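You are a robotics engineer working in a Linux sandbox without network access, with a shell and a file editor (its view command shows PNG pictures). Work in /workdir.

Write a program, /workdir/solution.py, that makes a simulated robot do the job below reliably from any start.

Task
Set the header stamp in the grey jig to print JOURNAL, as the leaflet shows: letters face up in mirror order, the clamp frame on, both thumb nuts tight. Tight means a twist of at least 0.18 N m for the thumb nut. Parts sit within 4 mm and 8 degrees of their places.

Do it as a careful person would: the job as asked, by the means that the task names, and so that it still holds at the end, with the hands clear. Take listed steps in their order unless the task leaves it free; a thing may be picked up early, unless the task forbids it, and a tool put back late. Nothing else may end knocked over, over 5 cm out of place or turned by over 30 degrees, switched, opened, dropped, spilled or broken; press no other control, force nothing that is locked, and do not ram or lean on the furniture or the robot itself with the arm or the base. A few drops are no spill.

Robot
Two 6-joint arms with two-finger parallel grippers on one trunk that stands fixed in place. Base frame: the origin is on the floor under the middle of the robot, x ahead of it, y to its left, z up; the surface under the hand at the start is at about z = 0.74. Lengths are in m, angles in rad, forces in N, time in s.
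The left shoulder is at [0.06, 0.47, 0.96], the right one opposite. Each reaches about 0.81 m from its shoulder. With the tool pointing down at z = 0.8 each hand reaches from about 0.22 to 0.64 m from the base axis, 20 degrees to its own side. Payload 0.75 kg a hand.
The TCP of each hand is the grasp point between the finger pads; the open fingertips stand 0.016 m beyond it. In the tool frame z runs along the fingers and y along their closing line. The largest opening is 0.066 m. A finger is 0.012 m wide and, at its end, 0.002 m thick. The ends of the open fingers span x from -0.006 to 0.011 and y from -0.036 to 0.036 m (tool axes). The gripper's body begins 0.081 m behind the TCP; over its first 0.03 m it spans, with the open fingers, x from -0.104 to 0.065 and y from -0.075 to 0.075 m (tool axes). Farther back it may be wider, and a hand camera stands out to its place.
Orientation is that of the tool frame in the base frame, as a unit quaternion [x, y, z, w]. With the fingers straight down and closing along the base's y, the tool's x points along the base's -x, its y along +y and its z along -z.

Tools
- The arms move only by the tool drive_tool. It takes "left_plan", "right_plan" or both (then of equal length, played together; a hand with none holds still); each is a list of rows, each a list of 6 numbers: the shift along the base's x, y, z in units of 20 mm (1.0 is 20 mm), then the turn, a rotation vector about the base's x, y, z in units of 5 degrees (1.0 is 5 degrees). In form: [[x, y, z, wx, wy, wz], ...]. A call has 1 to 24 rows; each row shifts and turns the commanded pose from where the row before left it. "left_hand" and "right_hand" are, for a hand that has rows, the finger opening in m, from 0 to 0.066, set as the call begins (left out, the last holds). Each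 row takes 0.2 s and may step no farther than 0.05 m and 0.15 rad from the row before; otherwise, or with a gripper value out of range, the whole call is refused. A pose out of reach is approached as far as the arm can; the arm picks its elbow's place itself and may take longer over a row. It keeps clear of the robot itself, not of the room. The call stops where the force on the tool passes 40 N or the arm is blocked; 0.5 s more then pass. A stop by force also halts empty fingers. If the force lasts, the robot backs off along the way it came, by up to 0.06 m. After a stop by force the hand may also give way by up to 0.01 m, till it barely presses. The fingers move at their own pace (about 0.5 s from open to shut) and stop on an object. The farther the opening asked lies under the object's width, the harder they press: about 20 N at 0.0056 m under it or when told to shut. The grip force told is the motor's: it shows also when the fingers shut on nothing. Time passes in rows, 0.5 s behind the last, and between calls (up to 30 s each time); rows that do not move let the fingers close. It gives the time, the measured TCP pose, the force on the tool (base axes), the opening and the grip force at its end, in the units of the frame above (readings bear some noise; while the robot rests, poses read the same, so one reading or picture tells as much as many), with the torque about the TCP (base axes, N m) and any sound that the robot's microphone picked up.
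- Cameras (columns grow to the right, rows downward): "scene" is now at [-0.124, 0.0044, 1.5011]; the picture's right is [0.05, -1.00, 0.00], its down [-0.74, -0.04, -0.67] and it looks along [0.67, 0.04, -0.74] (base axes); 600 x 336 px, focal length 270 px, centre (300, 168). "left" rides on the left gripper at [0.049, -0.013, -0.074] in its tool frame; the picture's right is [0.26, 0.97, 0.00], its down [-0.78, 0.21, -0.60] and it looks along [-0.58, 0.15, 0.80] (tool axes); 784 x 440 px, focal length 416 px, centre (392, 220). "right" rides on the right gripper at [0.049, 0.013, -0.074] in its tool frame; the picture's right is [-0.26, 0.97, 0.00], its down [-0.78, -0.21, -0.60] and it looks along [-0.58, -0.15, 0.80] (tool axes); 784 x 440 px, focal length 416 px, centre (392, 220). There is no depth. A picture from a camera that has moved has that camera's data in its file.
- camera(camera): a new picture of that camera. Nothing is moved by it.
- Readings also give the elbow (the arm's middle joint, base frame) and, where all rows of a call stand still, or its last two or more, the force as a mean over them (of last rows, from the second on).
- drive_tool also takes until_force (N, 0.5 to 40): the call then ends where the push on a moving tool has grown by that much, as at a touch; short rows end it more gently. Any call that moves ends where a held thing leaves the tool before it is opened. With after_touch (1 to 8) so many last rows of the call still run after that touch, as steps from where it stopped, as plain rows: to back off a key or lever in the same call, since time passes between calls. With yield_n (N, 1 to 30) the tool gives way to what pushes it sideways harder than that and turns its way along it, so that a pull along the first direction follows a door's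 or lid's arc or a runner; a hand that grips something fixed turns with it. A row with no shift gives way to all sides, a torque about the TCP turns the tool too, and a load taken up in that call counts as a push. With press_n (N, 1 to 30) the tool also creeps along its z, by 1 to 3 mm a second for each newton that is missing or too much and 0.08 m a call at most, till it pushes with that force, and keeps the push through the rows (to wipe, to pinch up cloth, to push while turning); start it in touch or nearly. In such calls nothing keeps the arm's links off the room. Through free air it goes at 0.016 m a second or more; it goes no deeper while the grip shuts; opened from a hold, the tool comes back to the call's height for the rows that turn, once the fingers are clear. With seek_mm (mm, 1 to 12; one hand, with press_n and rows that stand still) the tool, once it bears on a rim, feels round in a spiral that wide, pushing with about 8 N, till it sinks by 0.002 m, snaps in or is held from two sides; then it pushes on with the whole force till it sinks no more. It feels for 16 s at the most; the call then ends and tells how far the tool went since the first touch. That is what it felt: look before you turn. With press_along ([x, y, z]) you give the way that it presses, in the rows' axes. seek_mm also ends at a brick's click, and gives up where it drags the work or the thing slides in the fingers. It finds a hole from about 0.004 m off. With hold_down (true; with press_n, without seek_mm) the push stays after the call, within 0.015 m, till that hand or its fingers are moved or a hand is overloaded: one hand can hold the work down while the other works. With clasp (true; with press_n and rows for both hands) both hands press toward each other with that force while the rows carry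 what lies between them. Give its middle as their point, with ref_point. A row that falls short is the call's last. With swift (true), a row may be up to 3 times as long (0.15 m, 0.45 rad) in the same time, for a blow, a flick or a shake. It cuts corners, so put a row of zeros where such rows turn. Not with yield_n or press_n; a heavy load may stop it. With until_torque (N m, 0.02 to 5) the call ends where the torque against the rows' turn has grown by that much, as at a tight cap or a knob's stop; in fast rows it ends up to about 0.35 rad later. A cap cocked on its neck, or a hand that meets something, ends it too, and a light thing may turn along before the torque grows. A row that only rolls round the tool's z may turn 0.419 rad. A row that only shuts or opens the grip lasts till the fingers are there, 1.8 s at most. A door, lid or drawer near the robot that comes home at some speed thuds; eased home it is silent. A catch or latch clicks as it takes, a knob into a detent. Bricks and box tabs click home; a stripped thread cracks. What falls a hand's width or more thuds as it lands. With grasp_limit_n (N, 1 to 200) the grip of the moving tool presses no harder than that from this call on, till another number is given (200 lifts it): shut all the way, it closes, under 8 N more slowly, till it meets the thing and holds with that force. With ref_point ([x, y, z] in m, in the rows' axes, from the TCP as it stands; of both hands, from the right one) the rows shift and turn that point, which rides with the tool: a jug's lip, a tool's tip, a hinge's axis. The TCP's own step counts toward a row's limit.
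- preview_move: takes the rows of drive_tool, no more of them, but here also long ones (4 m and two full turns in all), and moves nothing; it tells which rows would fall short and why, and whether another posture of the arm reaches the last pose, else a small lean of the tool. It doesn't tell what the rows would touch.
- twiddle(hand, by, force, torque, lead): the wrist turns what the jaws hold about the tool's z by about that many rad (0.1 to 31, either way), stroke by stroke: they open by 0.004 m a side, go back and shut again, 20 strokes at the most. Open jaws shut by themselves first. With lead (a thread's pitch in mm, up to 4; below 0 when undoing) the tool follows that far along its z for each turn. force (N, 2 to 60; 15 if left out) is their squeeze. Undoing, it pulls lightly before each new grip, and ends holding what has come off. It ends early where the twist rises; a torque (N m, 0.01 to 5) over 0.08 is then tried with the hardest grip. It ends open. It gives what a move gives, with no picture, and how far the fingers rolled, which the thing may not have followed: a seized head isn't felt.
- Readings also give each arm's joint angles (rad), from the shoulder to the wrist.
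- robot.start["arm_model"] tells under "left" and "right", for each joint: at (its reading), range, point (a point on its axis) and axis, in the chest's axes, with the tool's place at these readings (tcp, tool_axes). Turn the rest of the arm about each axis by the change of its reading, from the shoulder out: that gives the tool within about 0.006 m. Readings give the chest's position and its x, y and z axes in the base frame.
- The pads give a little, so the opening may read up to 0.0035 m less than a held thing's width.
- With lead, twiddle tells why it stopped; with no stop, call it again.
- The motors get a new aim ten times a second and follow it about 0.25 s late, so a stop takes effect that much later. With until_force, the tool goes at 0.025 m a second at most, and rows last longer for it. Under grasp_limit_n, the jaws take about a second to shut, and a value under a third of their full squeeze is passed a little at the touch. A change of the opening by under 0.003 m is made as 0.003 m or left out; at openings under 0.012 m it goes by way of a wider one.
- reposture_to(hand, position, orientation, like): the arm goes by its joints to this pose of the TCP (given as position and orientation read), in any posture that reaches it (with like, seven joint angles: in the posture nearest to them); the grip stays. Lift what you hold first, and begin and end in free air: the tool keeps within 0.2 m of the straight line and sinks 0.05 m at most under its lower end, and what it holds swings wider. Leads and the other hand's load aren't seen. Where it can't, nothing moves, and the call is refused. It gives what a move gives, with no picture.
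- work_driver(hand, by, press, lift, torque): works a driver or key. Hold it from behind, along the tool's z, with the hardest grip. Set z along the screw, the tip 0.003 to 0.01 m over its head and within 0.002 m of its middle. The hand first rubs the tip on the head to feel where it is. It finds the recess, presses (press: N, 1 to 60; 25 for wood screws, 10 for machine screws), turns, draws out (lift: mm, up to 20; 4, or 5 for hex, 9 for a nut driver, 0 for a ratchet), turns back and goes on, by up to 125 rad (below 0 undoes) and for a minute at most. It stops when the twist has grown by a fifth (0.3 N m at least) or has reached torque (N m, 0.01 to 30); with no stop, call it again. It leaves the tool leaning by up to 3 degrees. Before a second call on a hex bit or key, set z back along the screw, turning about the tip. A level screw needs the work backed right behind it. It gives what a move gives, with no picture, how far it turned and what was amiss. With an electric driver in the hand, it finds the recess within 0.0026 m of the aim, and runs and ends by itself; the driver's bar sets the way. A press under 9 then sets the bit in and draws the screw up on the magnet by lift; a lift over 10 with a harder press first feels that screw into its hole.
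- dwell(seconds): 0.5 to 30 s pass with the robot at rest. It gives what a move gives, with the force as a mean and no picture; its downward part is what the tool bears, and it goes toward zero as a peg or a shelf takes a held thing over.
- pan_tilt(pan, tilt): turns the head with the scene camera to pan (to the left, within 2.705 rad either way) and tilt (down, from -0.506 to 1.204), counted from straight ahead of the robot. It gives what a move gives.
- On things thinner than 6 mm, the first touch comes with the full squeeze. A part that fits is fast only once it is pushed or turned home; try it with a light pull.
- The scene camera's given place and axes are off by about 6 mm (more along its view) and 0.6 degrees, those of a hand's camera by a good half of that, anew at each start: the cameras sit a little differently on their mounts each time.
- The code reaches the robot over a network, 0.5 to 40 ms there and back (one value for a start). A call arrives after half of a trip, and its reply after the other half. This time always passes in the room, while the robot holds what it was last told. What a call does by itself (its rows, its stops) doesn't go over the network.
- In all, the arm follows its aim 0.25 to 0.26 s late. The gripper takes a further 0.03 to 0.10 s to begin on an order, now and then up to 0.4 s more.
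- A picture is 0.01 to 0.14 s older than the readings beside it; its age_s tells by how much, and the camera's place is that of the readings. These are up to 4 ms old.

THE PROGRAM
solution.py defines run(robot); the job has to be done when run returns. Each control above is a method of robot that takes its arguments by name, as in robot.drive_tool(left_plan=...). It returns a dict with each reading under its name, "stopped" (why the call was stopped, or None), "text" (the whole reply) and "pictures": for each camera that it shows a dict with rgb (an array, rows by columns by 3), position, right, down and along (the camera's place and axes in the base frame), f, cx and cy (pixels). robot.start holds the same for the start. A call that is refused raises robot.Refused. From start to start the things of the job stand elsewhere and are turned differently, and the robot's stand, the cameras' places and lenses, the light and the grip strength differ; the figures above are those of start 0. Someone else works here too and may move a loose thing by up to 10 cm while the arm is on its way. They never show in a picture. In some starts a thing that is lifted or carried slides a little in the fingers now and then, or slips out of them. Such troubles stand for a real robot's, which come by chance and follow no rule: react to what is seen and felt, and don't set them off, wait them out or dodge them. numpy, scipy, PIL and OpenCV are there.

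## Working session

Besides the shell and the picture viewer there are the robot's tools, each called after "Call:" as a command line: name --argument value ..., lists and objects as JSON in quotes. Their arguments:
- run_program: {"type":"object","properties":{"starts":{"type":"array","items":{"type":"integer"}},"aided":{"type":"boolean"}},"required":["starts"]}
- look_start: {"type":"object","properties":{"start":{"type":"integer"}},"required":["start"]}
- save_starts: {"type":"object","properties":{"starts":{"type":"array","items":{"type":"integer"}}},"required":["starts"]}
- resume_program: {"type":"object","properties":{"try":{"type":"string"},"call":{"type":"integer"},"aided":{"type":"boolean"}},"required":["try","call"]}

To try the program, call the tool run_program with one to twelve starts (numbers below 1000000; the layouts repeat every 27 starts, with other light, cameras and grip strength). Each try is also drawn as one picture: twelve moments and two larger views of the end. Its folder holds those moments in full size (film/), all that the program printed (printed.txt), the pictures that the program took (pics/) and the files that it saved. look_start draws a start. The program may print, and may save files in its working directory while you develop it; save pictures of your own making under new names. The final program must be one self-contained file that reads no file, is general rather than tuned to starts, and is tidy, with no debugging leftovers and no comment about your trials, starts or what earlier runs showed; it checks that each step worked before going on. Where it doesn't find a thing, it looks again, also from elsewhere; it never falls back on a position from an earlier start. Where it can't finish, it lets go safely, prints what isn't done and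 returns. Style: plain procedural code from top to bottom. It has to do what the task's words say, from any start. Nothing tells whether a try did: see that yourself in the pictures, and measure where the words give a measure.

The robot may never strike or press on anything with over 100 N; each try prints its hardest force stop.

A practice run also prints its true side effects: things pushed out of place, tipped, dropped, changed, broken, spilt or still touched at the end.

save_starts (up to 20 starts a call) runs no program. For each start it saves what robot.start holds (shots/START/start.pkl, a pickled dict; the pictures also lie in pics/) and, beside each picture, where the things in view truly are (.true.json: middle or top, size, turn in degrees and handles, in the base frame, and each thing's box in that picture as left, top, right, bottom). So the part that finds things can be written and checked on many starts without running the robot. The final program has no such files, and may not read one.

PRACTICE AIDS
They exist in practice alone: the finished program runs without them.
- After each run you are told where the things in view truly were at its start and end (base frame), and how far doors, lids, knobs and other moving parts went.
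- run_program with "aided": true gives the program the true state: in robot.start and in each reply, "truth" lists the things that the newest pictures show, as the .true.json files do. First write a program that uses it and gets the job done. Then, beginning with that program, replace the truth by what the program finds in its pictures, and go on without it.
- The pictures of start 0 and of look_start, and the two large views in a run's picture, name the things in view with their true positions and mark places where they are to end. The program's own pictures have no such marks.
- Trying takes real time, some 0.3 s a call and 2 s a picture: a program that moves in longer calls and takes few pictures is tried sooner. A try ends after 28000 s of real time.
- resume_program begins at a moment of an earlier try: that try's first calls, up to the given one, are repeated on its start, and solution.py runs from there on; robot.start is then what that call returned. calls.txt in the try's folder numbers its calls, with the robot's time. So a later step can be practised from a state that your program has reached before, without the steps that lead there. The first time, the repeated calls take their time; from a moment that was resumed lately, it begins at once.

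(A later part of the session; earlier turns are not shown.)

```bash
cd /workdir && cat src/c_vision.py src/d_arms.py
```

```text
# ---------------------------------------------------------------- fitting shapes to pictures

def project(view, points):
    c = carry(inv(view.cam), points)
    return view.f * c[..., :2] / np.maximum(c[..., 2:], 1.0) + view.centre


def rays(view, pixels):
    pixels = np.asarray(pixels, float)
    return np.concatenate([(pixels - view.centre) / view.f, np.ones(pixels.shape[:-1] + (1,))], -1) @ view.cam[:3, :3].T


def on_level(view, pixels, z):
    d = rays(view, pixels)
    return view.cam[:3, 3] + d * ((z - view.cam[2, 3]) / np.minimum(d[..., 2], -1e-3))[..., None]


def sample(image, pixels):
    pixels = pixels.astype(np.float32)
    flat = pixels.reshape(len(pixels), -1, 2)
    out = cv2.remap(image, flat, None, cv2.INTER_LINEAR, borderMode=cv2.BORDER_REPLICATE)
    return out.reshape(pixels.shape[:-1] + image.shape[2:])


def in_view(view, pixels):
    u, v = np.round(pixels).astype(int).reshape(-1, 2).T
    h, w = view.free.shape
    ok = (u >= 2) & (u < w - 2) & (v >= 2) & (v < h - 2)
    ok[ok] = view.free[v[ok], u[ok]]
    return ok.reshape(pixels.shape[:-1])


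def cast(shape, T, eye, directions):
    """Where rays from the eye first meet a shape (inf where they miss), and its colour there."""
    o = carry(inv(T), eye)
    d = directions @ T[:3, :3]
    d = np.where(np.abs(d) < 1e-9, 1e-9, d)
    depth, colour = np.full(len(d), np.inf), np.zeros((len(d), 3))
    for low, high, radius, (top, side) in shape.solids:
        a, b = (low - o) / d, (high - o) / d
        near, far = np.minimum(a, b), np.maximum(a, b)
        if radius:
            e = o[:2] - (low + high)[:2] / 2
            aa, bb = (d[:, :2] ** 2).sum(1), d[:, :2] @ e
            square = bb ** 2 - aa * (e @ e - radius ** 2)
            root = np.sqrt(np.abs(square)) * np.sign(square)
            near[:, :2], far[:, :2] = ((-bb - root) / aa)[:, None], ((-bb + root) / aa)[:, None]
        enter = near.max(1)
        hit = (enter < far.min(1)) & (enter > 0) & (enter < depth)
        depth[hit] = enter[hit]
        colour[hit] = np.where((near[hit, 2] >= enter[hit])[:, None], top, side)
    for z, ink, paint in shape.prints:
        reach = (z - o[2]) / d[:, 2]
        cell = np.round((o[:2] + d[:, :2] * np.clip(reach, -1e4, 1e4)[:, None]) * INK + len(ink) / 2).astype(int)
        hit = (reach > 0) & (reach < depth) & ((cell >= 0) & (cell < len(ink))).all(1)
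        hit[hit] = ink[cell[hit, 1], cell[hit, 0]] > 0
        depth[hit], colour[hit] = reach[hit], paint
    return depth, colour


def seen_edges(view, shape, T, others=()):
    """The points on a shape's edges that the view can show, with their tangents, in the shape's axes."""
    eye = view.cam[:3, 3]
    shown = ((carry(inv(T), eye) - shape.points) * shape.facing).sum(1) >= 0
    points, tangents = [shape.points[shown]], [shape.tangents[shown]]
    for low, high, radius, _ in shape.solids:
        if radius:
            middle = (low + high) / 2
            e = (carry(inv(T), eye) - middle)[:2]
            for side in (-1, 1):
                a = np.arctan2(e[1], e[0]) + side * np.arccos(min(1.0, radius / (norm(e) + 1e-9)))
                z = np.arange(low[2] + 1, high[2] - 0.9, 1.5)
                points.append(np.outer(z, Z) + [middle[0] + radius * np.cos(a), middle[1] + radius * np.sin(a), 0])
                tangents.append(np.tile(Z, (len(z), 1)))
    points, tangents = np.vstack(points), np.vstack(tangents)
    world = carry(T, points)
    ok = in_view(view, project(view, world)) & (carry(inv(view.cam), world)[:, 2] > 25)
    points, tangents, d = points[ok], tangents[ok], world[ok] - eye
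    ok = np.ones(len(d), bool)
    for other, place in [(shape, T), *others]:
        ok &= cast(other, place, eye, d)[0] > 1 - 0.6 / norm(d)
    return points[ok], tangents[ok]


def edge_steps(view, T, points, tangents):
    """Pixels and normals of edge points, and how a step of the pose moves each along its normal."""
    world = carry(T, points)
    pixels = project(view, world)
    along = project(view, world + 0.2 * tangents @ T[:3, :3].T) - pixels
    along /= norm(along)[:, None] + 1e-9
    normals = np.c_[-along[:, 1], along[:, 0]]
    c = carry(inv(view.cam), world)
    slope = np.c_[normals, -(normals * c[:, :2]).sum(1) / c[:, 2]] * view.f / c[:, 2:] @ view.cam[:3, :3].T
    return pixels, normals, np.c_[slope, np.cross(world - T[:3, 3], slope)]


def nearest_edges(view, pixels, normals, reach):
    """For each point the offset to the likeliest picture edge along its normal, and that edge's weight."""
    offsets = np.arange(-np.ceil(reach) - 1, np.ceil(reach) + 1.1, 0.5)
    line = pixels[:, None] + offsets[None, :, None] * normals[:, None]
    across = np.c_[-normals[:, 1], normals[:, 0]][:, None]
    profile = sum(sample(view.tone, line + k * across) for k in (-1.5, 0, 1.5)) / 3
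    rise = norm(profile[:, 2:] - profile[:, :-2])
    offsets, inner = offsets[2:-2], rise[:, 1:-1]
    peak = (inner >= rise[:, :-2]) & (inner > rise[:, 2:]) & in_view(view, line[:, 2:-2])
    worth = peak * inner / (inner + 8 * view.grain) * np.exp(-0.5 * (offsets / (0.7 * reach)) ** 2)
    k, n = worth.argmax(1), np.arange(len(pixels))
    a, b, c = rise[n, k], rise[n, k + 1], rise[n, k + 2]
    found = offsets[k] + 0.25 * np.clip((a - c) / np.minimum(a - 2 * b + c, -1e-6), -1, 1)
    return found, np.where(worth[n, k] > 0, b ** 2 / (b ** 2 + (2.5 * view.grain) ** 2), 0)


def fit_edges(view, shape, T, guess, doubt, others=(), reaches=(5, 4, 3, 2.5, 2, 1.5, 1.5)):
    """Refines pose T so that the shape's edges lie on the picture's. guess and doubt are its prior."""
    prior = np.linalg.inv(doubt)
    fit = Bag(pose=T, score=0.0, count=0, known=np.zeros((6, 6)))
    for n, reach in enumerate(reaches):
        if n % 3 == 0:
            points, tangents = seen_edges(view, shape, fit.pose, others)
            if len(points) < 12:
                return Bag(pose=T, score=0.0, count=0, known=np.zeros((6, 6)))
        pixels, normals, J = edge_steps(view, fit.pose, points, tangents)
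        offset, strength = nearest_edges(view, pixels, normals, reach)
        step = np.zeros(6)
        for _ in range(4):
            rest = offset - J @ step
            w = strength / (1 + (rest / (0.4 * reach)) ** 2) ** 2 / (1 + reach ** 2 / 2)
            fit.known = J.T * w @ J
            step = np.linalg.solve(fit.known + prior, J.T @ (w * offset) - prior @ between(guess, fit.pose))
        fit.pose = moved(fit.pose, step)
        fit.score, fit.count = float(np.mean(strength * np.exp(-0.5 * (rest / 0.8) ** 2))), len(points)
    return fit


def painted(view, shape, T, others, ground):
    """Points spread over a shape's picture and a border round it, with the colours expected there."""
    outline = project(view, carry(T, shape.points))
    low, high = outline.min(0), outline.max(0)
    border = 0.12 * (high - low).min() + 3
    low, high = np.maximum(low - border, 0), np.minimum(high + border, view.free.shape[::-1])
    if (high - low).min() < 6:
        return np.zeros((0, 3)), np.zeros((0, 3))
    pixels = low + np.random.default_rng(0).random((2500, 2)) * (high - low)
    pixels = pixels[in_view(view, pixels)]
    eye, d = view.cam[:3, 3], rays(view, pixels)
    depth, colour = cast(shape, T, eye, d)
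    on = np.isfinite(depth)
    if on.sum() < 20:
        return np.zeros((0, 3)), np.zeros((0, 3))
    apart, nearest = cKDTree(pixels[on]).query(pixels)
    depth, colour[~on] = depth[on][nearest], ground if ground is not None else 0
    keep = on | ((apart < border) & (ground is not None))
    for other, place in others:
        keep &= cast(other, place, eye, d)[0] > np.where(on, depth, 1e9)
    return carry(inv(T), eye + d * depth[:, None])[keep][:450], colour[keep][:450]


def channels(rgb):
    """Lightness, redness and yellowness on a logarithmic scale."""
    mix = np.array([[0.15, 1, 0.3], [0.25, -1, 0.7], [0.05, 0, -1]], np.float32)
    return np.log(np.asarray(rgb, np.float32) + 14) @ mix


def likeness(view, image, points, colours, poses):
    """How well the picture shows these colours at these points, for each pose (1 at best)."""
    pixels = project(view, np.einsum("hij,nj->hni", poses[:, :3, :3], points) + poses[:, None, :3, 3])
    w = in_view(view, pixels)[..., None].astype(np.float32)
    seen, wanted, n = sample(image, pixels), channels(colours)[None], w.sum(1, keepdims=True) + 1e-3
    seen, wanted = w * (seen - (w * seen).sum(1, keepdims=True) / n), w * (wanted - (w * wanted).sum(1, keepdims=True) / n)
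    size = np.sqrt((seen ** 2).sum((1, 2)) * (wanted ** 2).sum((1, 2))) + 1e-3
    return (seen * wanted).sum((1, 2)) / size * np.sqrt(w.mean((1, 2)))


def match_colours(view, shape, guess, doubt, others, ground):
    """Searches round the guess for the pose at which the shape's colours match the picture best."""
    rng = np.random.default_rng(1)
    prior, middle, width = np.linalg.inv(doubt), np.zeros(6), 1.5 * doubt
    for n, (count, blur) in enumerate(((900, 2), (350, 2), (250, 1), (200, 1), (200, 0), (200, 0))):
        if n % 2 == 0:
            points, colours = painted(view, shape, moved(guess, middle), others, ground)
            if len(points) < 40:
                return guess
        steps = middle + rng.standard_normal((count, 6)) @ np.linalg.cholesky(width).T
        poses = np.tile(guess, (count, 1, 1))
        poses[:, :3, 3] += steps[:, :3]
        poses[:, :3, :3] = Rotation.from_rotvec(steps[:, 3:]).as_matrix() @ guess[:3, :3]
        worth = likeness(view, view.colours[blur], points, colours, poses) - 0.002 * (steps @ prior * steps).sum(1)
        best = steps[np.argsort(-worth)[:20]]
        weights = np.linspace(1, 0.2, 20) ** 2
        middle, width = np.average(best, 0, weights), 1.2 * np.cov(best.T, aweights=weights) + 0.03 * width
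    return moved(guess, middle)


def locate(view, shape, guess, doubt, others=(), ground=WOOD, search=True):
    """The pose of a shape in a view, with how well its edges (score) and colours (alike) agree."""
    starts = [guess] + ([match_colours(view, shape, guess, doubt, others, ground)] if search else [])
    fits = [fit_edges(view, shape, T, guess, doubt, others) for T in starts]
    for fit in fits:
        points, colours = painted(view, shape, fit.pose, others, ground)
        fit.alike = float(likeness(view, view.colours[0], points, colours, fit.pose[None])[0]) if len(points) >= 40 else 0.0
    return max(fits, key=lambda fit: fit.score + fit.alike)


def finger_mask(view, tool, gap):
    """True where the fingers leave the view free."""
    hidden = np.zeros(view.rgb.shape[:2], np.uint8)
    for side in (-1, 1):
        for part in FINGER_PARTS:
            corners = project(view, carry(tool, (part + [0, gap / 2, 0]) * [1, side, 1]))
            cv2.fillConvexPoly(hidden, cv2.convexHull(np.round(np.clip(corners, -4000, 4000)).astype(np.int32)), 1)
    return cv2.dilate(hidden, np.ones((7, 7), np.uint8)) == 0


def new_view(picture, cam):
    rgb = np.asarray(picture["rgb"], np.float32)
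    view = Bag(rgb=rgb, cam=cam, f=picture["f"], centre=np.array([picture["cx"], picture["cy"]]) - 0.5)
    view.tone = cv2.GaussianBlur(np.sqrt(rgb + 8), (0, 0), 0.7)
    view.grain = max(0.035, float(np.median(norm(np.diff(view.tone[::3], axis=1)))))
    view.colours = [cv2.GaussianBlur(channels(rgb), (0, 0), blur) for blur in (1.0, 2.0, 4.0)]
    view.free = np.ones(rgb.shape[:2], bool)
    return view


# ---------------------------------------------------------------- moving the soft arms
# A joint rests behind its aim: by SAG under gravity, and by PLAY against the way it last turned.

DOWN = turn(Y, 180)
SAG, PLAY = np.array([0, -0.02, -0.004, 0, 0, 0]), np.array([0.0025, 0.011, 0, 0, 0, 0])
WIDE, CLEAR = 66.0, TABLE + 80
HAND_ENDS = np.array([[x, y, z] for x, half, z in ((-6, 35, 16), (6, 35, 16), (65, 30, -61), (65, 60, -81), (-104, 45, -81),
                                                   (-70, 75, -81), (40, 75, -81)) for y in (-half, half)], float)


def take_readings(world, reply):
    for arm in world.arms:
        turned = Rotation.from_quat(reply[arm.name + "_orientation"]).as_matrix()
        arm.q = joints(arm.shoulder, pose(1000 * np.array(reply[arm.name + "_position"]), turned))
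        arm.gap = 1000 * reply[arm.name + "_finger_gap"]


def tool_of(arm):
    return true_tool(arm, arm.q)


def follow(world, arm, path, gap=None):
    """Takes the arm through these joint readings. False where the robot stopped the move."""
    rows, last = [], arm.q
    aim = forward(arm.shoulder, last + SAG + arm.slack)
    for q in path:
        arm.slack = np.where(np.abs(q - last) > 0.0006, np.sign(q - last) * PLAY, arm.slack)
        step = between(aim, forward(arm.shoulder, q + SAG + arm.slack))
        count = int(max(norm(step[:3]) / 35, norm(step[3:]) / 0.13)) + 1
        rows += [(np.r_[step[:3] / 20, np.degrees(step[3:]) / 5] / count).tolist()] * count
        aim, last = moved(aim, step), q
    fingers = {} if gap is None else {arm.name + "_hand": min(gap, WIDE) / 1000}
    for first in range(0, len(rows), 24):
        reply = world.robot.drive_tool(**{arm.name + "_plan": rows[first:first + 24]}, **(fingers if first == 0 else {}))
        take_readings(world, reply)
        if reply["stopped"]:
            return False
    return True


def set_fingers(world, arm, gap):
    follow(world, arm, [arm.q], gap)


def lowest(arm, tool):
    ends = HAND_ENDS if arm.load is None else np.vstack([HAND_ENDS, carry(arm.grip, arm.load.shape.points)])
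    return carry(tool, ends)[:, 2].min()


def aloft(arm, tool):
    return moved(tool, max(0.0, CLEAR - lowest(arm, tool)) * Z)


def drawn_back(tool):
    """Where the hand may turn without coming near what stands at the back of the table."""
    return moved(tool, min(0.0, 570 - tool[0, 3]) * X)


def travel(world, arm, tool, gap=None):
    """Goes up, over all that stands on the table, and from above to a true pose of the tool."""
    now, above = tool_of(arm), aloft(arm, moved(tool, 22 * Z))
    path = [read_joints(arm, moved(now, min(rise, aloft(arm, now)[2, 3] - now[2, 3]) * Z)) for rise in (4, 14, 35, 200)]
    if norm(between(now, tool)[3:]) > 0.3 or norm((tool - now)[:2, 3]) > 60:
        a, b = read_joints(arm, drawn_back(aloft(arm, now))), read_joints(arm, drawn_back(above))
        count = int(np.abs(b - a) @ [4, 3, 2, 1, 1, 1] / 0.2) + 2
        path += [read_joints(arm, aloft(arm, drawn_back(true_tool(arm, q)))) for q in np.linspace(a, b, count)]
    path += [read_joints(arm, T) for T in (above, moved(tool, 10 * Z), moved(tool, 2 * Z), tool, tool)]
    path = [q for q, before in zip(path, [arm.q] + path) if norm(q - before) > 0.002]
    return follow(world, arm, path + path[-1:], gap)


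def park(world, arm):
    place = pose((300, 0.85 * arm.shoulder[1], 980), DOWN)
    if norm(between(tool_of(arm), place)[:3]) > 45:
        travel(world, arm, place)


def outward(arm):
    return np.array([np.cos(arm.q[0]), np.sin(arm.q[0]), 0])


def miss_of(arm, grip, goal):
    """The step that the pose `grip`, given in the tool's axes, still has to make to its goal."""
    return between(tool_of(arm) @ grip, goal)


def steer(world, arm, grip, goal):
    """One short step toward the goal. The shoulder sticks when it turns back, so inward steps are cut to spare it."""
    step = miss_of(arm, grip, goal) * [1, 1, 1, 0, 0, 1]
    step[2] = min(step[2], -0.3)
    inward = np.r_[min(0.0, step[:3] @ outward(arm)) * outward(arm), 0, 0, 0]
    for cut in np.linspace(0, 1, 9):
        q = read_joints(arm, moved(tool_of(arm) @ grip, step - cut * inward) @ inv(grip))
        if q[1] >= arm.q[1]:
            break
    q[1] = max(q[1], arm.q[1])
    return follow(world, arm, [q])


def sink(world, arm, grip, goal, offsets):
    """Steers down through offsets from the goal. False where something holds the hand up."""
    for offset in offsets:
        if not steer(world, arm, grip, moved(goal, offset)) or miss_of(arm, grip, moved(goal, offset))[2] < -3.5:
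            return False
    return True


def line_up(world, arm, grip, goal, offsets, tolerance, length=0.0, gap=None):
    """Comes down through offsets from the goal, anew if need be, till the last is met; length weighs the yaw."""
    for attempt in range(4):
        first = moved(goal, offsets[0] - 0.8 * outward(arm)) @ inv(grip)
        rise = [moved(tool_of(arm), (offsets[0][2] - offsets[-1][2]) * Z)] if attempt else []
        if not follow(world, arm, [read_joints(arm, T) for T in rise + [moved(first, h * Z) for h in (20, 8, 2, 0)]], gap):
            return False
        if not sink(world, arm, grip, goal, offsets[1:]):
            return False
        miss, gap = miss_of(arm, grip, moved(goal, offsets[-1])), None
        if norm(miss[:2]) + length * abs(miss[5]) < tolerance * (1 + 0.25 * attempt):
            return True
    return False
```

```bash
cd /workdir && cat src/e_plan.py src/f_find.py
```

```text
# ---------------------------------------------------------------- choosing grips

CORNER, CELLS, COARSE = np.array([150.0, -640.0]), (700, 1280), 4
LIMITS = np.array([[-2.6, -1.2, BENT + 0.26, -2.9, 0.25, -2.95], [2.6, 1.205, 2.6, 2.9, 2.12, 2.95]])
EASE = np.array([0.3, 0.08, 0.4, 0.3, 0.3, 0.4])
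OPENING, PAD, DETOUR = 15.0, 11.0, 7.0


def finger_points(rises):
    """Points round a finger, and for each how much of the spare opening it takes."""
    rows = [(x, y, 16 - d, spare) for d in rises for x in (-6 - 0.2 * d, 0, 6 + 0.33 * d)
            for y, spare in ((-1, 0), (0, 0.5), (0, 1), (2 + 0.31 * d, 1))]
    return np.array(rows, float)


TIPS, KNUCKLES = finger_points((0, 4, 8, 12, 16, 22)), finger_points((34, 48, 62, 76))
PALM = np.array([[x, y, -81] for x in np.linspace(-104, 65, 11) for y in np.linspace(-75, 75, 9)
                 if abs(y) < 76 + min(0, x + 70, 40 - x) * 0.8] + [[65, y, -61] for y in (-30, -10, 10, 30)], float)


def grip_at(point, closing, tilt, roll=0):
    """The tool's pose with its pads on a point: closing line turned from y, rolled off the level, tool tilted about it."""
    R = turn(Z, closing) @ turn(X, roll) @ turn(Y, tilt) @ DOWN
    return pose(np.array(point, float) - PAD * R[:, 2], R)


def over_tips(tilt):
    return 5 * np.cos(np.radians(tilt)) + 6 * abs(np.sin(np.radians(tilt)))


def new_part(name, shape, grips, symmetry, fuss):
    """grips: (tool pose, width held, effort); fuss: the lean of the tool, in degrees, that begins to matter at the stamp."""
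    tools, widths, efforts = map(np.array, zip(*grips))
    turns = np.array([pose(R=turn(Z, 360 * k / symmetry)) for k in range(symmetry)])
    return Bag(name=name, shape=shape, tools=tools, widths=widths, efforts=efforts, turns=turns, fuss=fuss,
               pose=None, last=None, goal=None, done=False)


def new_parts():
    parts, tilts = {}, range(-180, 180, 5)
    for letter in WORD:
        grips = [(grip_at((0, y, 25), closing, tilt), 20, (y / 4) ** 2)
                 for closing in (-90, 90) for tilt in tilts for y in (-4, -2, 0, 1, 2, 3, 4, 5)]
        grips += [(grip_at((0, 0, z), closing, tilt), WIDTH[letter], 2) for closing in (0, 180) for tilt in tilts for z in (12, 24)]
        parts[letter] = new_part(letter, LETTERS[letter], grips, 1, 16)
    grips = [(grip_at((0, y, 1.5 + over_tips(tilt)), 90, tilt), 40, (y / 18) ** 2)
             for tilt in range(-42, 43, 3) for y in range(-80, 81, 10)]
    parts["frame"] = new_part("frame", FRAME, grips, 2, 20)
    grips = [(grip_at((0, 0, 3.2 + over_tips(tilt)), 0, tilt), 25.5, 0) for tilt in [*range(-44, 45, 2), -1, 1]]
    for name in ("first nut", "second nut"):
        parts[name] = new_part(name, NUT, grips, 36, 3)
    return parts


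def cells(points):
    return np.clip((points[..., :2] - CORNER).astype(int), 0, np.array(CELLS) - 1)


def standing(world, but=None):
    """The shapes and poses of all that is known to stand on the table."""
    return [(STAMP, world.stamp.pose)] + [(p.shape, p.pose) for p in world.parts.values() if p.pose is not None and p is not but]


def height_maps(world, part):
    """Heights over the table of all but one part, grown sideways by 1, 4, 7 and 16 mm."""
    covered = cv2.resize((~world.bare).astype(np.uint8), CELLS[::-1], interpolation=cv2.INTER_NEAREST)
    heights = (11.0 * covered - 7 * cv2.erode(covered, np.ones((29, 29), np.uint8))).astype(np.float32)
    for shape, T in standing(world, part) + world.rests:
        for low, high, radius, _ in shape.solids:
            outline = (low + high)[:2] / 2 + radius * ROUND if radius else [(x, y) for x in (low[0], high[0]) for y in (low[1], high[1])]
            corners = carry(T, [(*xy, z) for xy in outline for z in (low[2], high[2] + 2 * (shape is not NUT and bool(shape.prints)))])
            inside = np.zeros(CELLS, np.uint8)
            cv2.fillConvexPoly(inside, cv2.convexHull(cells(corners)[:, ::-1].astype(np.int32)), 1)
            heights[inside > 0] = np.maximum(heights[inside > 0], corners[:, 2].max() - TABLE)
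    back = max(world.stamp.pose[0, 3] + 200, 0 if part.pose is None else part.pose[0, 3] + 45)
    heights = np.maximum(heights, 4 * (CORNER[0] + np.arange(CELLS[0], dtype=np.float32)[:, None] - np.float32(back)))
    return [cv2.dilate(heights, cv2.getStructuringElement(cv2.MORPH_ELLIPSE, (2 * r + 1,) * 2)) for r in (1, 4, 7, 16)]


def strain(arm, tools):
    """How near tool poses bring the arm to its limits; inf beyond them."""
    q = read_joints(arm, tools)
    room = np.minimum(q - LIMITS[0], LIMITS[1] - q)
    return np.where(room.min(-1) > 0, 3 * (np.maximum(0, 1 - room / EASE) ** 2).sum(-1), np.inf)


def clearance(heights, tools, points):
    placed = points @ tools[:, :3, :3].transpose(0, 2, 1) + tools[:, None, :3, 3]
    i = cells(placed)
    return (placed[..., 2] - TABLE - heights[i[..., 0], i[..., 1]]).min(1)


def both_fingers(points, widths):
    one = points[:, :3] + (widths[:, None] + OPENING * points[:, 3])[..., None] / 2 * Y
    return np.concatenate([one, one * [1, -1, 1]], 1)


def grip_costs(arm, part, place, tools, widths, maps):
    """For each symmetry of a part at a place and each grip: how awkward it is; inf where the hand can't be there."""
    tools = place @ part.turns[:, None] @ tools
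    lean = np.degrees(np.arccos(np.clip(-tools[..., 2, 2], -1, 1)))
    costs = np.where(lean < 48, strain(arm, tools) + (lean / 28) ** 2, np.inf)
    ok = np.isfinite(costs)
    if ok.any():
        tools, widths = tools[ok], np.broadcast_to(widths, ok.shape)[ok]
        tips = both_fingers(TIPS, widths)
        body = np.concatenate([both_fingers(KNUCKLES, widths), np.broadcast_to(PALM, (len(tools), *PALM.shape))], 1)
        free = (clearance(maps[0], tools, tips) > 0.2) & (clearance(maps[2], tools, body) > 3)
        tight = 1.0 * (clearance(maps[1], tools, tips) < 0.2) + np.clip((16 - clearance(maps[3], tools, body)) / 6, 0, 3)
        costs[ok] += np.where(free, tight, np.inf)
    return costs


def free_spots(world, part, maps):
    """Poses on the bare table, with room all round, where a part can be put down to be taken anew."""
    room = cv2.distanceTransform((maps[0] < 1).astype(np.uint8), cv2.DIST_L2, 5)
    x, y = np.meshgrid(np.arange(290.0, 470, 15), np.arange(-260.0, 261, 15))
    points, spots = np.c_[x.ravel(), y.ravel(), np.full(x.size, TABLE)], []
    axis = np.outer(np.linspace(-1, 1, 7), Y) * max(0, part.shape.points[:, 1].max() - 20)
    for yaw in range(0, 360 // len(part.turns), 30):
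        i = cells(points[:, None] + axis @ turn(Z, yaw).T)
        least = room[i[..., 0], i[..., 1]].min(1)
        worth = np.where(least > 34, np.minimum(least, 65) - norm(points[:, :2] - [370, 0]) / 8, -np.inf)
        for _ in range(3):
            best = worth.argmax()
            if np.isfinite(worth[best]):
                spots.append(pose(points[best], turn(Z, yaw)))
            worth[norm(points - points[best]) < 70] = -np.inf
    return spots


def cheapest_way(world, part, maps, tools, widths, beginnings):
    """The best of these grips and where to take the part with it: to its goal, or first to a free spot."""
    def at_goal(arm, tools, widths):
        lean = np.degrees(np.arccos(np.clip(-tools[:, 2, 2], -1, 1)))
        return grip_costs(arm, part, moved(part.goal, Z), tools, widths, maps) + (lean / part.fuss) ** 2

    def consider(best, arm, place, costs, final):
        total = beginnings[arm.name].min(0) + costs.min(0)
        k = total.argmin()
        if total[k] >= best.cost:
            return best
        return Bag(cost=total[k], arm=arm, width=widths[k], final=final, place=place @ part.turns[costs[:, k].argmin()],
                   grip=inv(part.turns[beginnings[arm.name][:, k].argmin()] @ tools[k]))

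    best, arms = Bag(cost=np.inf), [arm for arm in world.arms if np.isfinite(beginnings[arm.name]).any()]
    for arm in arms:
        best = consider(best, arm, part.goal, at_goal(arm, tools, widths), True)
    if best.cost > DETOUR and arms:
        endings = [at_goal(arm, part.tools, part.widths).min(0) + part.efforts for arm in world.arms]
        for spot in free_spots(world, part, maps):
            onward = min((grip_costs(arm, part, spot, part.tools[ok], part.widths[ok], maps) + ending[ok]).min(initial=np.inf)
                         for arm, ending in zip(world.arms, endings) for ok in [np.isfinite(ending)])
            for arm in arms:
                costs = grip_costs(arm, part, moved(spot, Z), tools, widths, maps)
                best = consider(best, arm, spot, costs + onward + DETOUR, False)
    return best


def plan_pick(world, part):
    maps = height_maps(world, part)
    picks = {arm.name: grip_costs(arm, part, part.pose, part.tools, part.widths, maps) + part.efforts for arm in world.arms}
    ok = np.isfinite(np.vstack(list(picks.values()))).any(0)
    return cheapest_way(world, part, maps, part.tools[ok], part.widths[ok], {name: c[:, ok] for name, c in picks.items()})


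def plan_place(world, arm):
    holding = {other.name: np.full((1, 1), 0 if other is arm else np.inf) for other in world.arms}
    return cheapest_way(world, arm.load, height_maps(world, arm.load), inv(arm.grip)[None], np.array([arm.width]), holding)


# ---------------------------------------------------------------- looking and finding

GROUND = np.stack(np.meshgrid(*[CORNER[k] + COARSE * (np.arange(CELLS[k] // COARSE) + 0.5) for k in (0, 1)], [TABLE],
                              indexing="ij"), -1)[:, :, 0]
REST = Bag(solids=[box(28, 125, (-14, -10), BEECH)] + [box(28, (s * 66, s * 78), (-10, 0), BEECH) for s in SIDES], prints=())


def camera_pose(picture):
    axes = np.array([picture["right"], picture["down"], picture["along"]], float).T
    return pose(1000 * np.array(picture["position"]), Rotation.from_matrix(axes).as_matrix())


def grid_poses(xs, ys, z, yaws):
    spots = np.array([(x, y, z) for x in xs for y in ys], float)
    poses = np.repeat([pose(R=turn(Z, yaw)) for yaw in yaws], len(spots), 0)
    poses[:, :3, 3] = np.tile(spots, (len(yaws), 1))
    return poses


def scan(view, shape, poses, count, away=()):
    """The few poses, well apart, at which a shape's colours match a distant view best."""
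    middle = pose(poses[:, :3, 3].mean(0))
    points, colours = (a[:220] for a in painted(view, shape, middle, (), WOOD))
    worth = np.concatenate([likeness(view, view.colours[0], points, colours, poses[k:k + 2000]) for k in range(0, len(poses), 2000)])
    found = []
    for T in away:
        worth[(np.abs(carry(inv(T), poses[:, :3, 3])[:, :2]) < (48, 200)).all(1)] = -1
    for _ in range(count):
        found.append(poses[worth.argmax()])
        worth[norm(poses[:, :3, 3] - found[-1][:3, 3]) < 45] = -1
    return found


def overview(world):
    for arm in world.arms:
        park(world, arm)
    world.robot.pan_tilt(pan=0.0, tilt=0.9)
    picture = world.robot.camera(camera="scene")["pictures"]["scene"]
    return new_view(picture, camera_pose(picture))


def sight_stamp(world, arm, view):
    """Where the view shows enough of the stamp, learns from it where the arm truly stands."""
    others = standing(world)[1:] + ([] if arm.load is None else [(arm.load.shape, tool_of(arm) @ arm.grip)])
    if len(seen_edges(view, STAMP, world.stamp.pose, others)[0]) < 110:
        return False
    J = stamp_steps(world, arm, arm.q)
    doubt = J @ world.doubt @ J.T + spread(0.6, 0.25)
    fit = locate(view, STAMP, world.stamp.pose, doubt, others, search=np.trace(doubt[:3, :3]) > 6)
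    fit = fit_edges(view, STAMP, fit.pose, fit.pose, doubt + spread(1, 0.5), others, (2, 1.5, 1.5))
    if fit.score < 0.55:
        return False
    known = np.linalg.inv(np.linalg.inv(2 * fit.known + 1e-4 * np.eye(6)) + spread(0.2, 0.08))
    world.sights.append(Bag(arm=arm, q=arm.q, pose=inv(view.cam) @ fit.pose, known=known, misfit=0))
    calibrate(world)
    return True


def look(world, arm):
    view = new_view(world.robot.camera(camera=arm.name)["pictures"][arm.name], true_camera(arm, arm.q))
    view.free = finger_mask(view, tool_of(arm), arm.gap)
    view.sighted = sight_stamp(world, arm, view)
    view.cam = true_camera(arm, arm.q)
    view.free = finger_mask(view, tool_of(arm), arm.gap)
    return view


def make_way(world, arm):
    for other in world.arms:
        if other is not arm:
            park(world, other)


def look_at(world, arm, point, distance, yaw, lean=0):
    """Looks at a point between the open fingers, with the hand turned about as wished and within easy reach."""
    wish = turn(Z, -SHOULDER_SIDE[arm.name] * yaw) @ turn(Y, lean) @ DOWN
    steps = np.radians([(a, b, c) for a in range(-40, 41, 8) for b in range(-40, 41, 8) for c in range(-90, 91, 15)])
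    tools = np.tile(np.eye(4), (len(steps), 1, 1))
    tools[:, :3, :3] = Rotation.from_rotvec(steps * [1, 1, 0]).as_matrix() @ Rotation.from_rotvec(steps * Z).as_matrix() @ wish
    eye = arm.mount[:3, 3]
    tools[:, :3, 3] = point - tools[:, :3, :3] @ (eye + distance * (12 * Z - eye) / norm(12 * Z - eye))
    low = (tools[:, 2, :3] @ HAND_ENDS.T).min(1) + tools[:, 2, 3]
    tools[:, 2, 3] += np.maximum(0, CLEAR - low)
    costs = (strain(arm, tools) + (steps ** 2) @ [6, 6, 1.5] + np.maximum(0, CLEAR - low) / 15
             + np.maximum(0, np.abs(tools[:, 0, 3] - 420) - 160) / 5)
    if not np.isfinite(costs.min()):
        return None
    make_way(world, arm)
    travel(world, arm, tools[costs.argmin()], WIDE)
    return look(world, arm)


def nearer_arm(world, point):
    return min(world.arms, key=lambda arm: norm(point - arm.shoulder))


def find_stamp(world):
    """Finds the stamp in the head's view, and lets each hand learn its errors by looking at it from several sides."""
    scene = overview(world)
    for guess in scan(scene, STAMP, grid_poses(range(360, 620, 5), range(-280, 280, 7), TABLE, (-8, 0, 8)), 3):
        world.stamp, world.sights = Bag(first=guess, pose=guess), []
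        for arm in world.arms:
            arm.errors = np.zeros(15)
        calibrate(world)
        if all(learn_arm(world, arm) for arm in world.arms):
            return True
    return False


def learn_arm(world, arm):
    side, seen = SHOULDER_SIDE[arm.name], 0
    for n, (y, distance, yaw, lean) in enumerate(((0, 310, 45, 0), (20, 280, 0, 0), (20, 220, 90, 0), (70, 170, -90, 20), (30, 170, 90, -10),
                                                  (60, 180, 0, -10), (0, 250, 70, 10), (40, 220, -40, 10), (40, 200, 120, 0))):
        if seen >= 6 or n - seen > 3:
            break
        view = look_at(world, arm, carry(world.stamp.pose, (0, side * y, FLOOR)), distance, yaw, lean)
        seen += view is not None and view.sighted
    return seen >= 4


def refind(world, view, part, doubt, search=False):
    """Measures a part anew near its known pose. False where the view doesn't show it there."""
    for wide in ([True] if search else [False, True]):
        fit = locate(view, part.shape, part.pose, doubt * (4 if wide and not search else 1), standing(world, part),
                     None if part.name in WORD else WOOD, wide)
        if fit.count >= 30 and fit.score > 0.5 and fit.alike > 0.5:
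            part.pose = fit.pose
            return True
    return False


def blobs(view, mask, z, areas):
    """The middles, at height z, of the patches of a mask whose areas (mm²) lie within bounds."""
    count, _, stats, middles = cv2.connectedComponentsWithStats((mask & view.free).astype(np.uint8))
    places = on_level(view, middles[1:], z)
    depth = carry(inv(view.cam), places)[:, 2]
    area = stats[1:, cv2.CC_STAT_AREA] * (depth / view.f) ** 2
    return places[(area > areas[0]) & (area < areas[1]) & (depth < 480) & (places[:, 0] < 770) & (np.abs(places[:, 1]) < 560)]


def face_colours(letter):
    """Points on a letter's face and round it, with their colours."""
    points = np.array([(x, y, 33) for x in np.arange(-11, 11.1, 1.1) for y in np.arange(-11, 11.1, 1.1)])
    ink = cv2.blur(LETTERS[letter].prints[0][1].astype(np.float32), (5, 5))
    red = sample(ink, (points[:, None, :2] + 10) * INK)
    plate = (np.abs(points[:, :2]) < (9.75, WIDTH[letter] / 2 - 0.2)).all(1)[:, None]
    return points, np.where(plate, red * RED + (1 - red) * WHITE[0], (120, 125, 120))


def read_letter(view, place):
    """The likeliest letters, with their poses, for a red patch."""
    guesses, near = [], np.arange(-3, 3.1, 1.5)
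    poses = grid_poses(place[0] + near, place[1] + near, place[2] - 33, range(-180, 180, 12))
    for letter in WORD:
        worth = likeness(view, view.colours[0], *face_colours(letter), poses) + 0.02 * poses[:, 0, 0]
        for _ in range(2 if letter == "O" else 1):
            best = worth.argmax()
            guesses.append((worth[best], letter, poses[best]))
            worth[np.abs(poses[:, :2, 0] @ poses[best, :2, 0]) > 0.6] = -1
    return sorted(guesses, key=lambda guess: -guess[0])[:2]


def explained(view, place, parts, z):
    """Whether the patch at a place belongs to one of these parts, whose middles lie z over their undersides."""
    return any(norm(on_level(view, project(view, carry(p.pose, z * Z)), place[2]) - place) < 9 for p in parts if p.pose is not None)


def notice(world, view):
    """Takes note of letters and nuts that the view shows at new places."""
    colours, loose = view.colours[0], np.diag(np.r_[2.5, 2.5, 2.5, 0.01, 0.01, 0.1] ** 2)
    wood = np.median(colours[view.free & (colours[..., 2] > 0.15)], 0) if (colours[..., 2] > 0.15).mean() > 0.1 else channels(WOOD)
    for place in blobs(view, colours[..., 1] > wood[1] + 0.38, TABLE + 35, (30, 240)):
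        if explained(view, place, [world.parts[letter] for letter in WORD], 33):
            continue
        fits = [(locate(view, LETTERS[letter], T, loose, standing(world, world.parts[letter]), None, False), letter)
                for worth, letter, T in read_letter(view, place) if worth > 0.55]
        fits = [(fit, letter) for fit, letter in fits if fit.count >= 50 and fit.score > 0.55 and fit.alike > 0.72]
        if fits:
            fit, letter = max(fits, key=lambda entry: entry[0].score + 2 * entry[0].alike)
            if not world.parts[letter].done:
                world.parts[letter].pose = fit.pose
    nuts = [part for part in world.parts.values() if part.shape is NUT]
    for place in blobs(view, colours[..., 2] > wood[2] + 0.28, TABLE + 10, (200, 900)):
        missing = [nut for nut in nuts if nut.pose is None]
        if not missing or explained(view, place, nuts, 10) or (np.abs(carry(inv(world.stamp.pose), place)[:2]) < (40, 125)).all():
            continue
        fit = locate(view, NUT, pose(place - 10 * Z), np.diag(np.r_[3, 3, 1, 0.01, 0.01, 0.01] ** 2), standing(world))
        if fit.count >= 70 and fit.score > 0.5 and fit.alike > 0.6:
            missing[0].pose = fit.pose


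def search(world, parts, least=0):
    """Looks over the table, first near where the parts last were, till they are found; charts the bare table."""
    weight = ((np.abs(GROUND[..., 0] - 480) < 250) & (np.abs(GROUND[..., 1] - world.stamp.pose[1, 3]) < 400)).astype(np.float32)
    for part in parts:
        if part.last is not None:
            weight *= 0.1 + np.exp(-(norm(GROUND - part.last[:3, 3]) / 110) ** 2).astype(np.float32)
    for n in range(18):
        if n >= least and all(part.pose is not None for part in parts):
            break
        point = GROUND.reshape(-1, 3)[cv2.GaussianBlur(weight, (0, 0), 60 / COARSE).argmax()]
        view = look_at(world, nearer_arm(world, point), point, 310, (0, 50, 0, -40, 90)[n % 5], 12)
        weight[norm(GROUND - point) < 50] *= 0.5
        if view is not None:
            notice(world, view)
            pixels = project(view, GROUND)
            shown = in_view(view, pixels) & (norm(GROUND - view.cam[:3, 3]) < 460)
            rgb = sample(cv2.blur(view.rgb, (3, 3)), pixels)
            world.bare |= shown & (rgb[..., 0] > 1.22 * rgb[..., 2] + 4)
            weight[cv2.erode(shown.astype(np.uint8), np.ones((9, 9), np.uint8)) > 0] *= 0.12
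    return all(part.pose is not None for part in parts)


def find_frame(world):
    frame = world.parts["frame"]
    poses = grid_poses(range(260, 700, 7), world.stamp.pose[1, 3] + np.arange(-260, 261, 10), TABLE + 8, range(-90, 90, 7))
    for guess in scan(overview(world), FRAME, poses, 3, [world.stamp.pose]):
        for yaw in (20, 60):
            view = look_at(world, nearer_arm(world, guess[:3, 3]), guess[:3, 3], 270, yaw, 5)
            frame.pose = guess
            if view is not None and refind(world, view, frame, np.diag(np.r_[12, 12, 7, 0.02, 0.02, 0.08] ** 2), True):
                if not world.rests and frame.pose[2, 3] > TABLE + 8:
                    world.rests.append((REST, frame.pose))
                return True
            frame.pose = None
    return False
```

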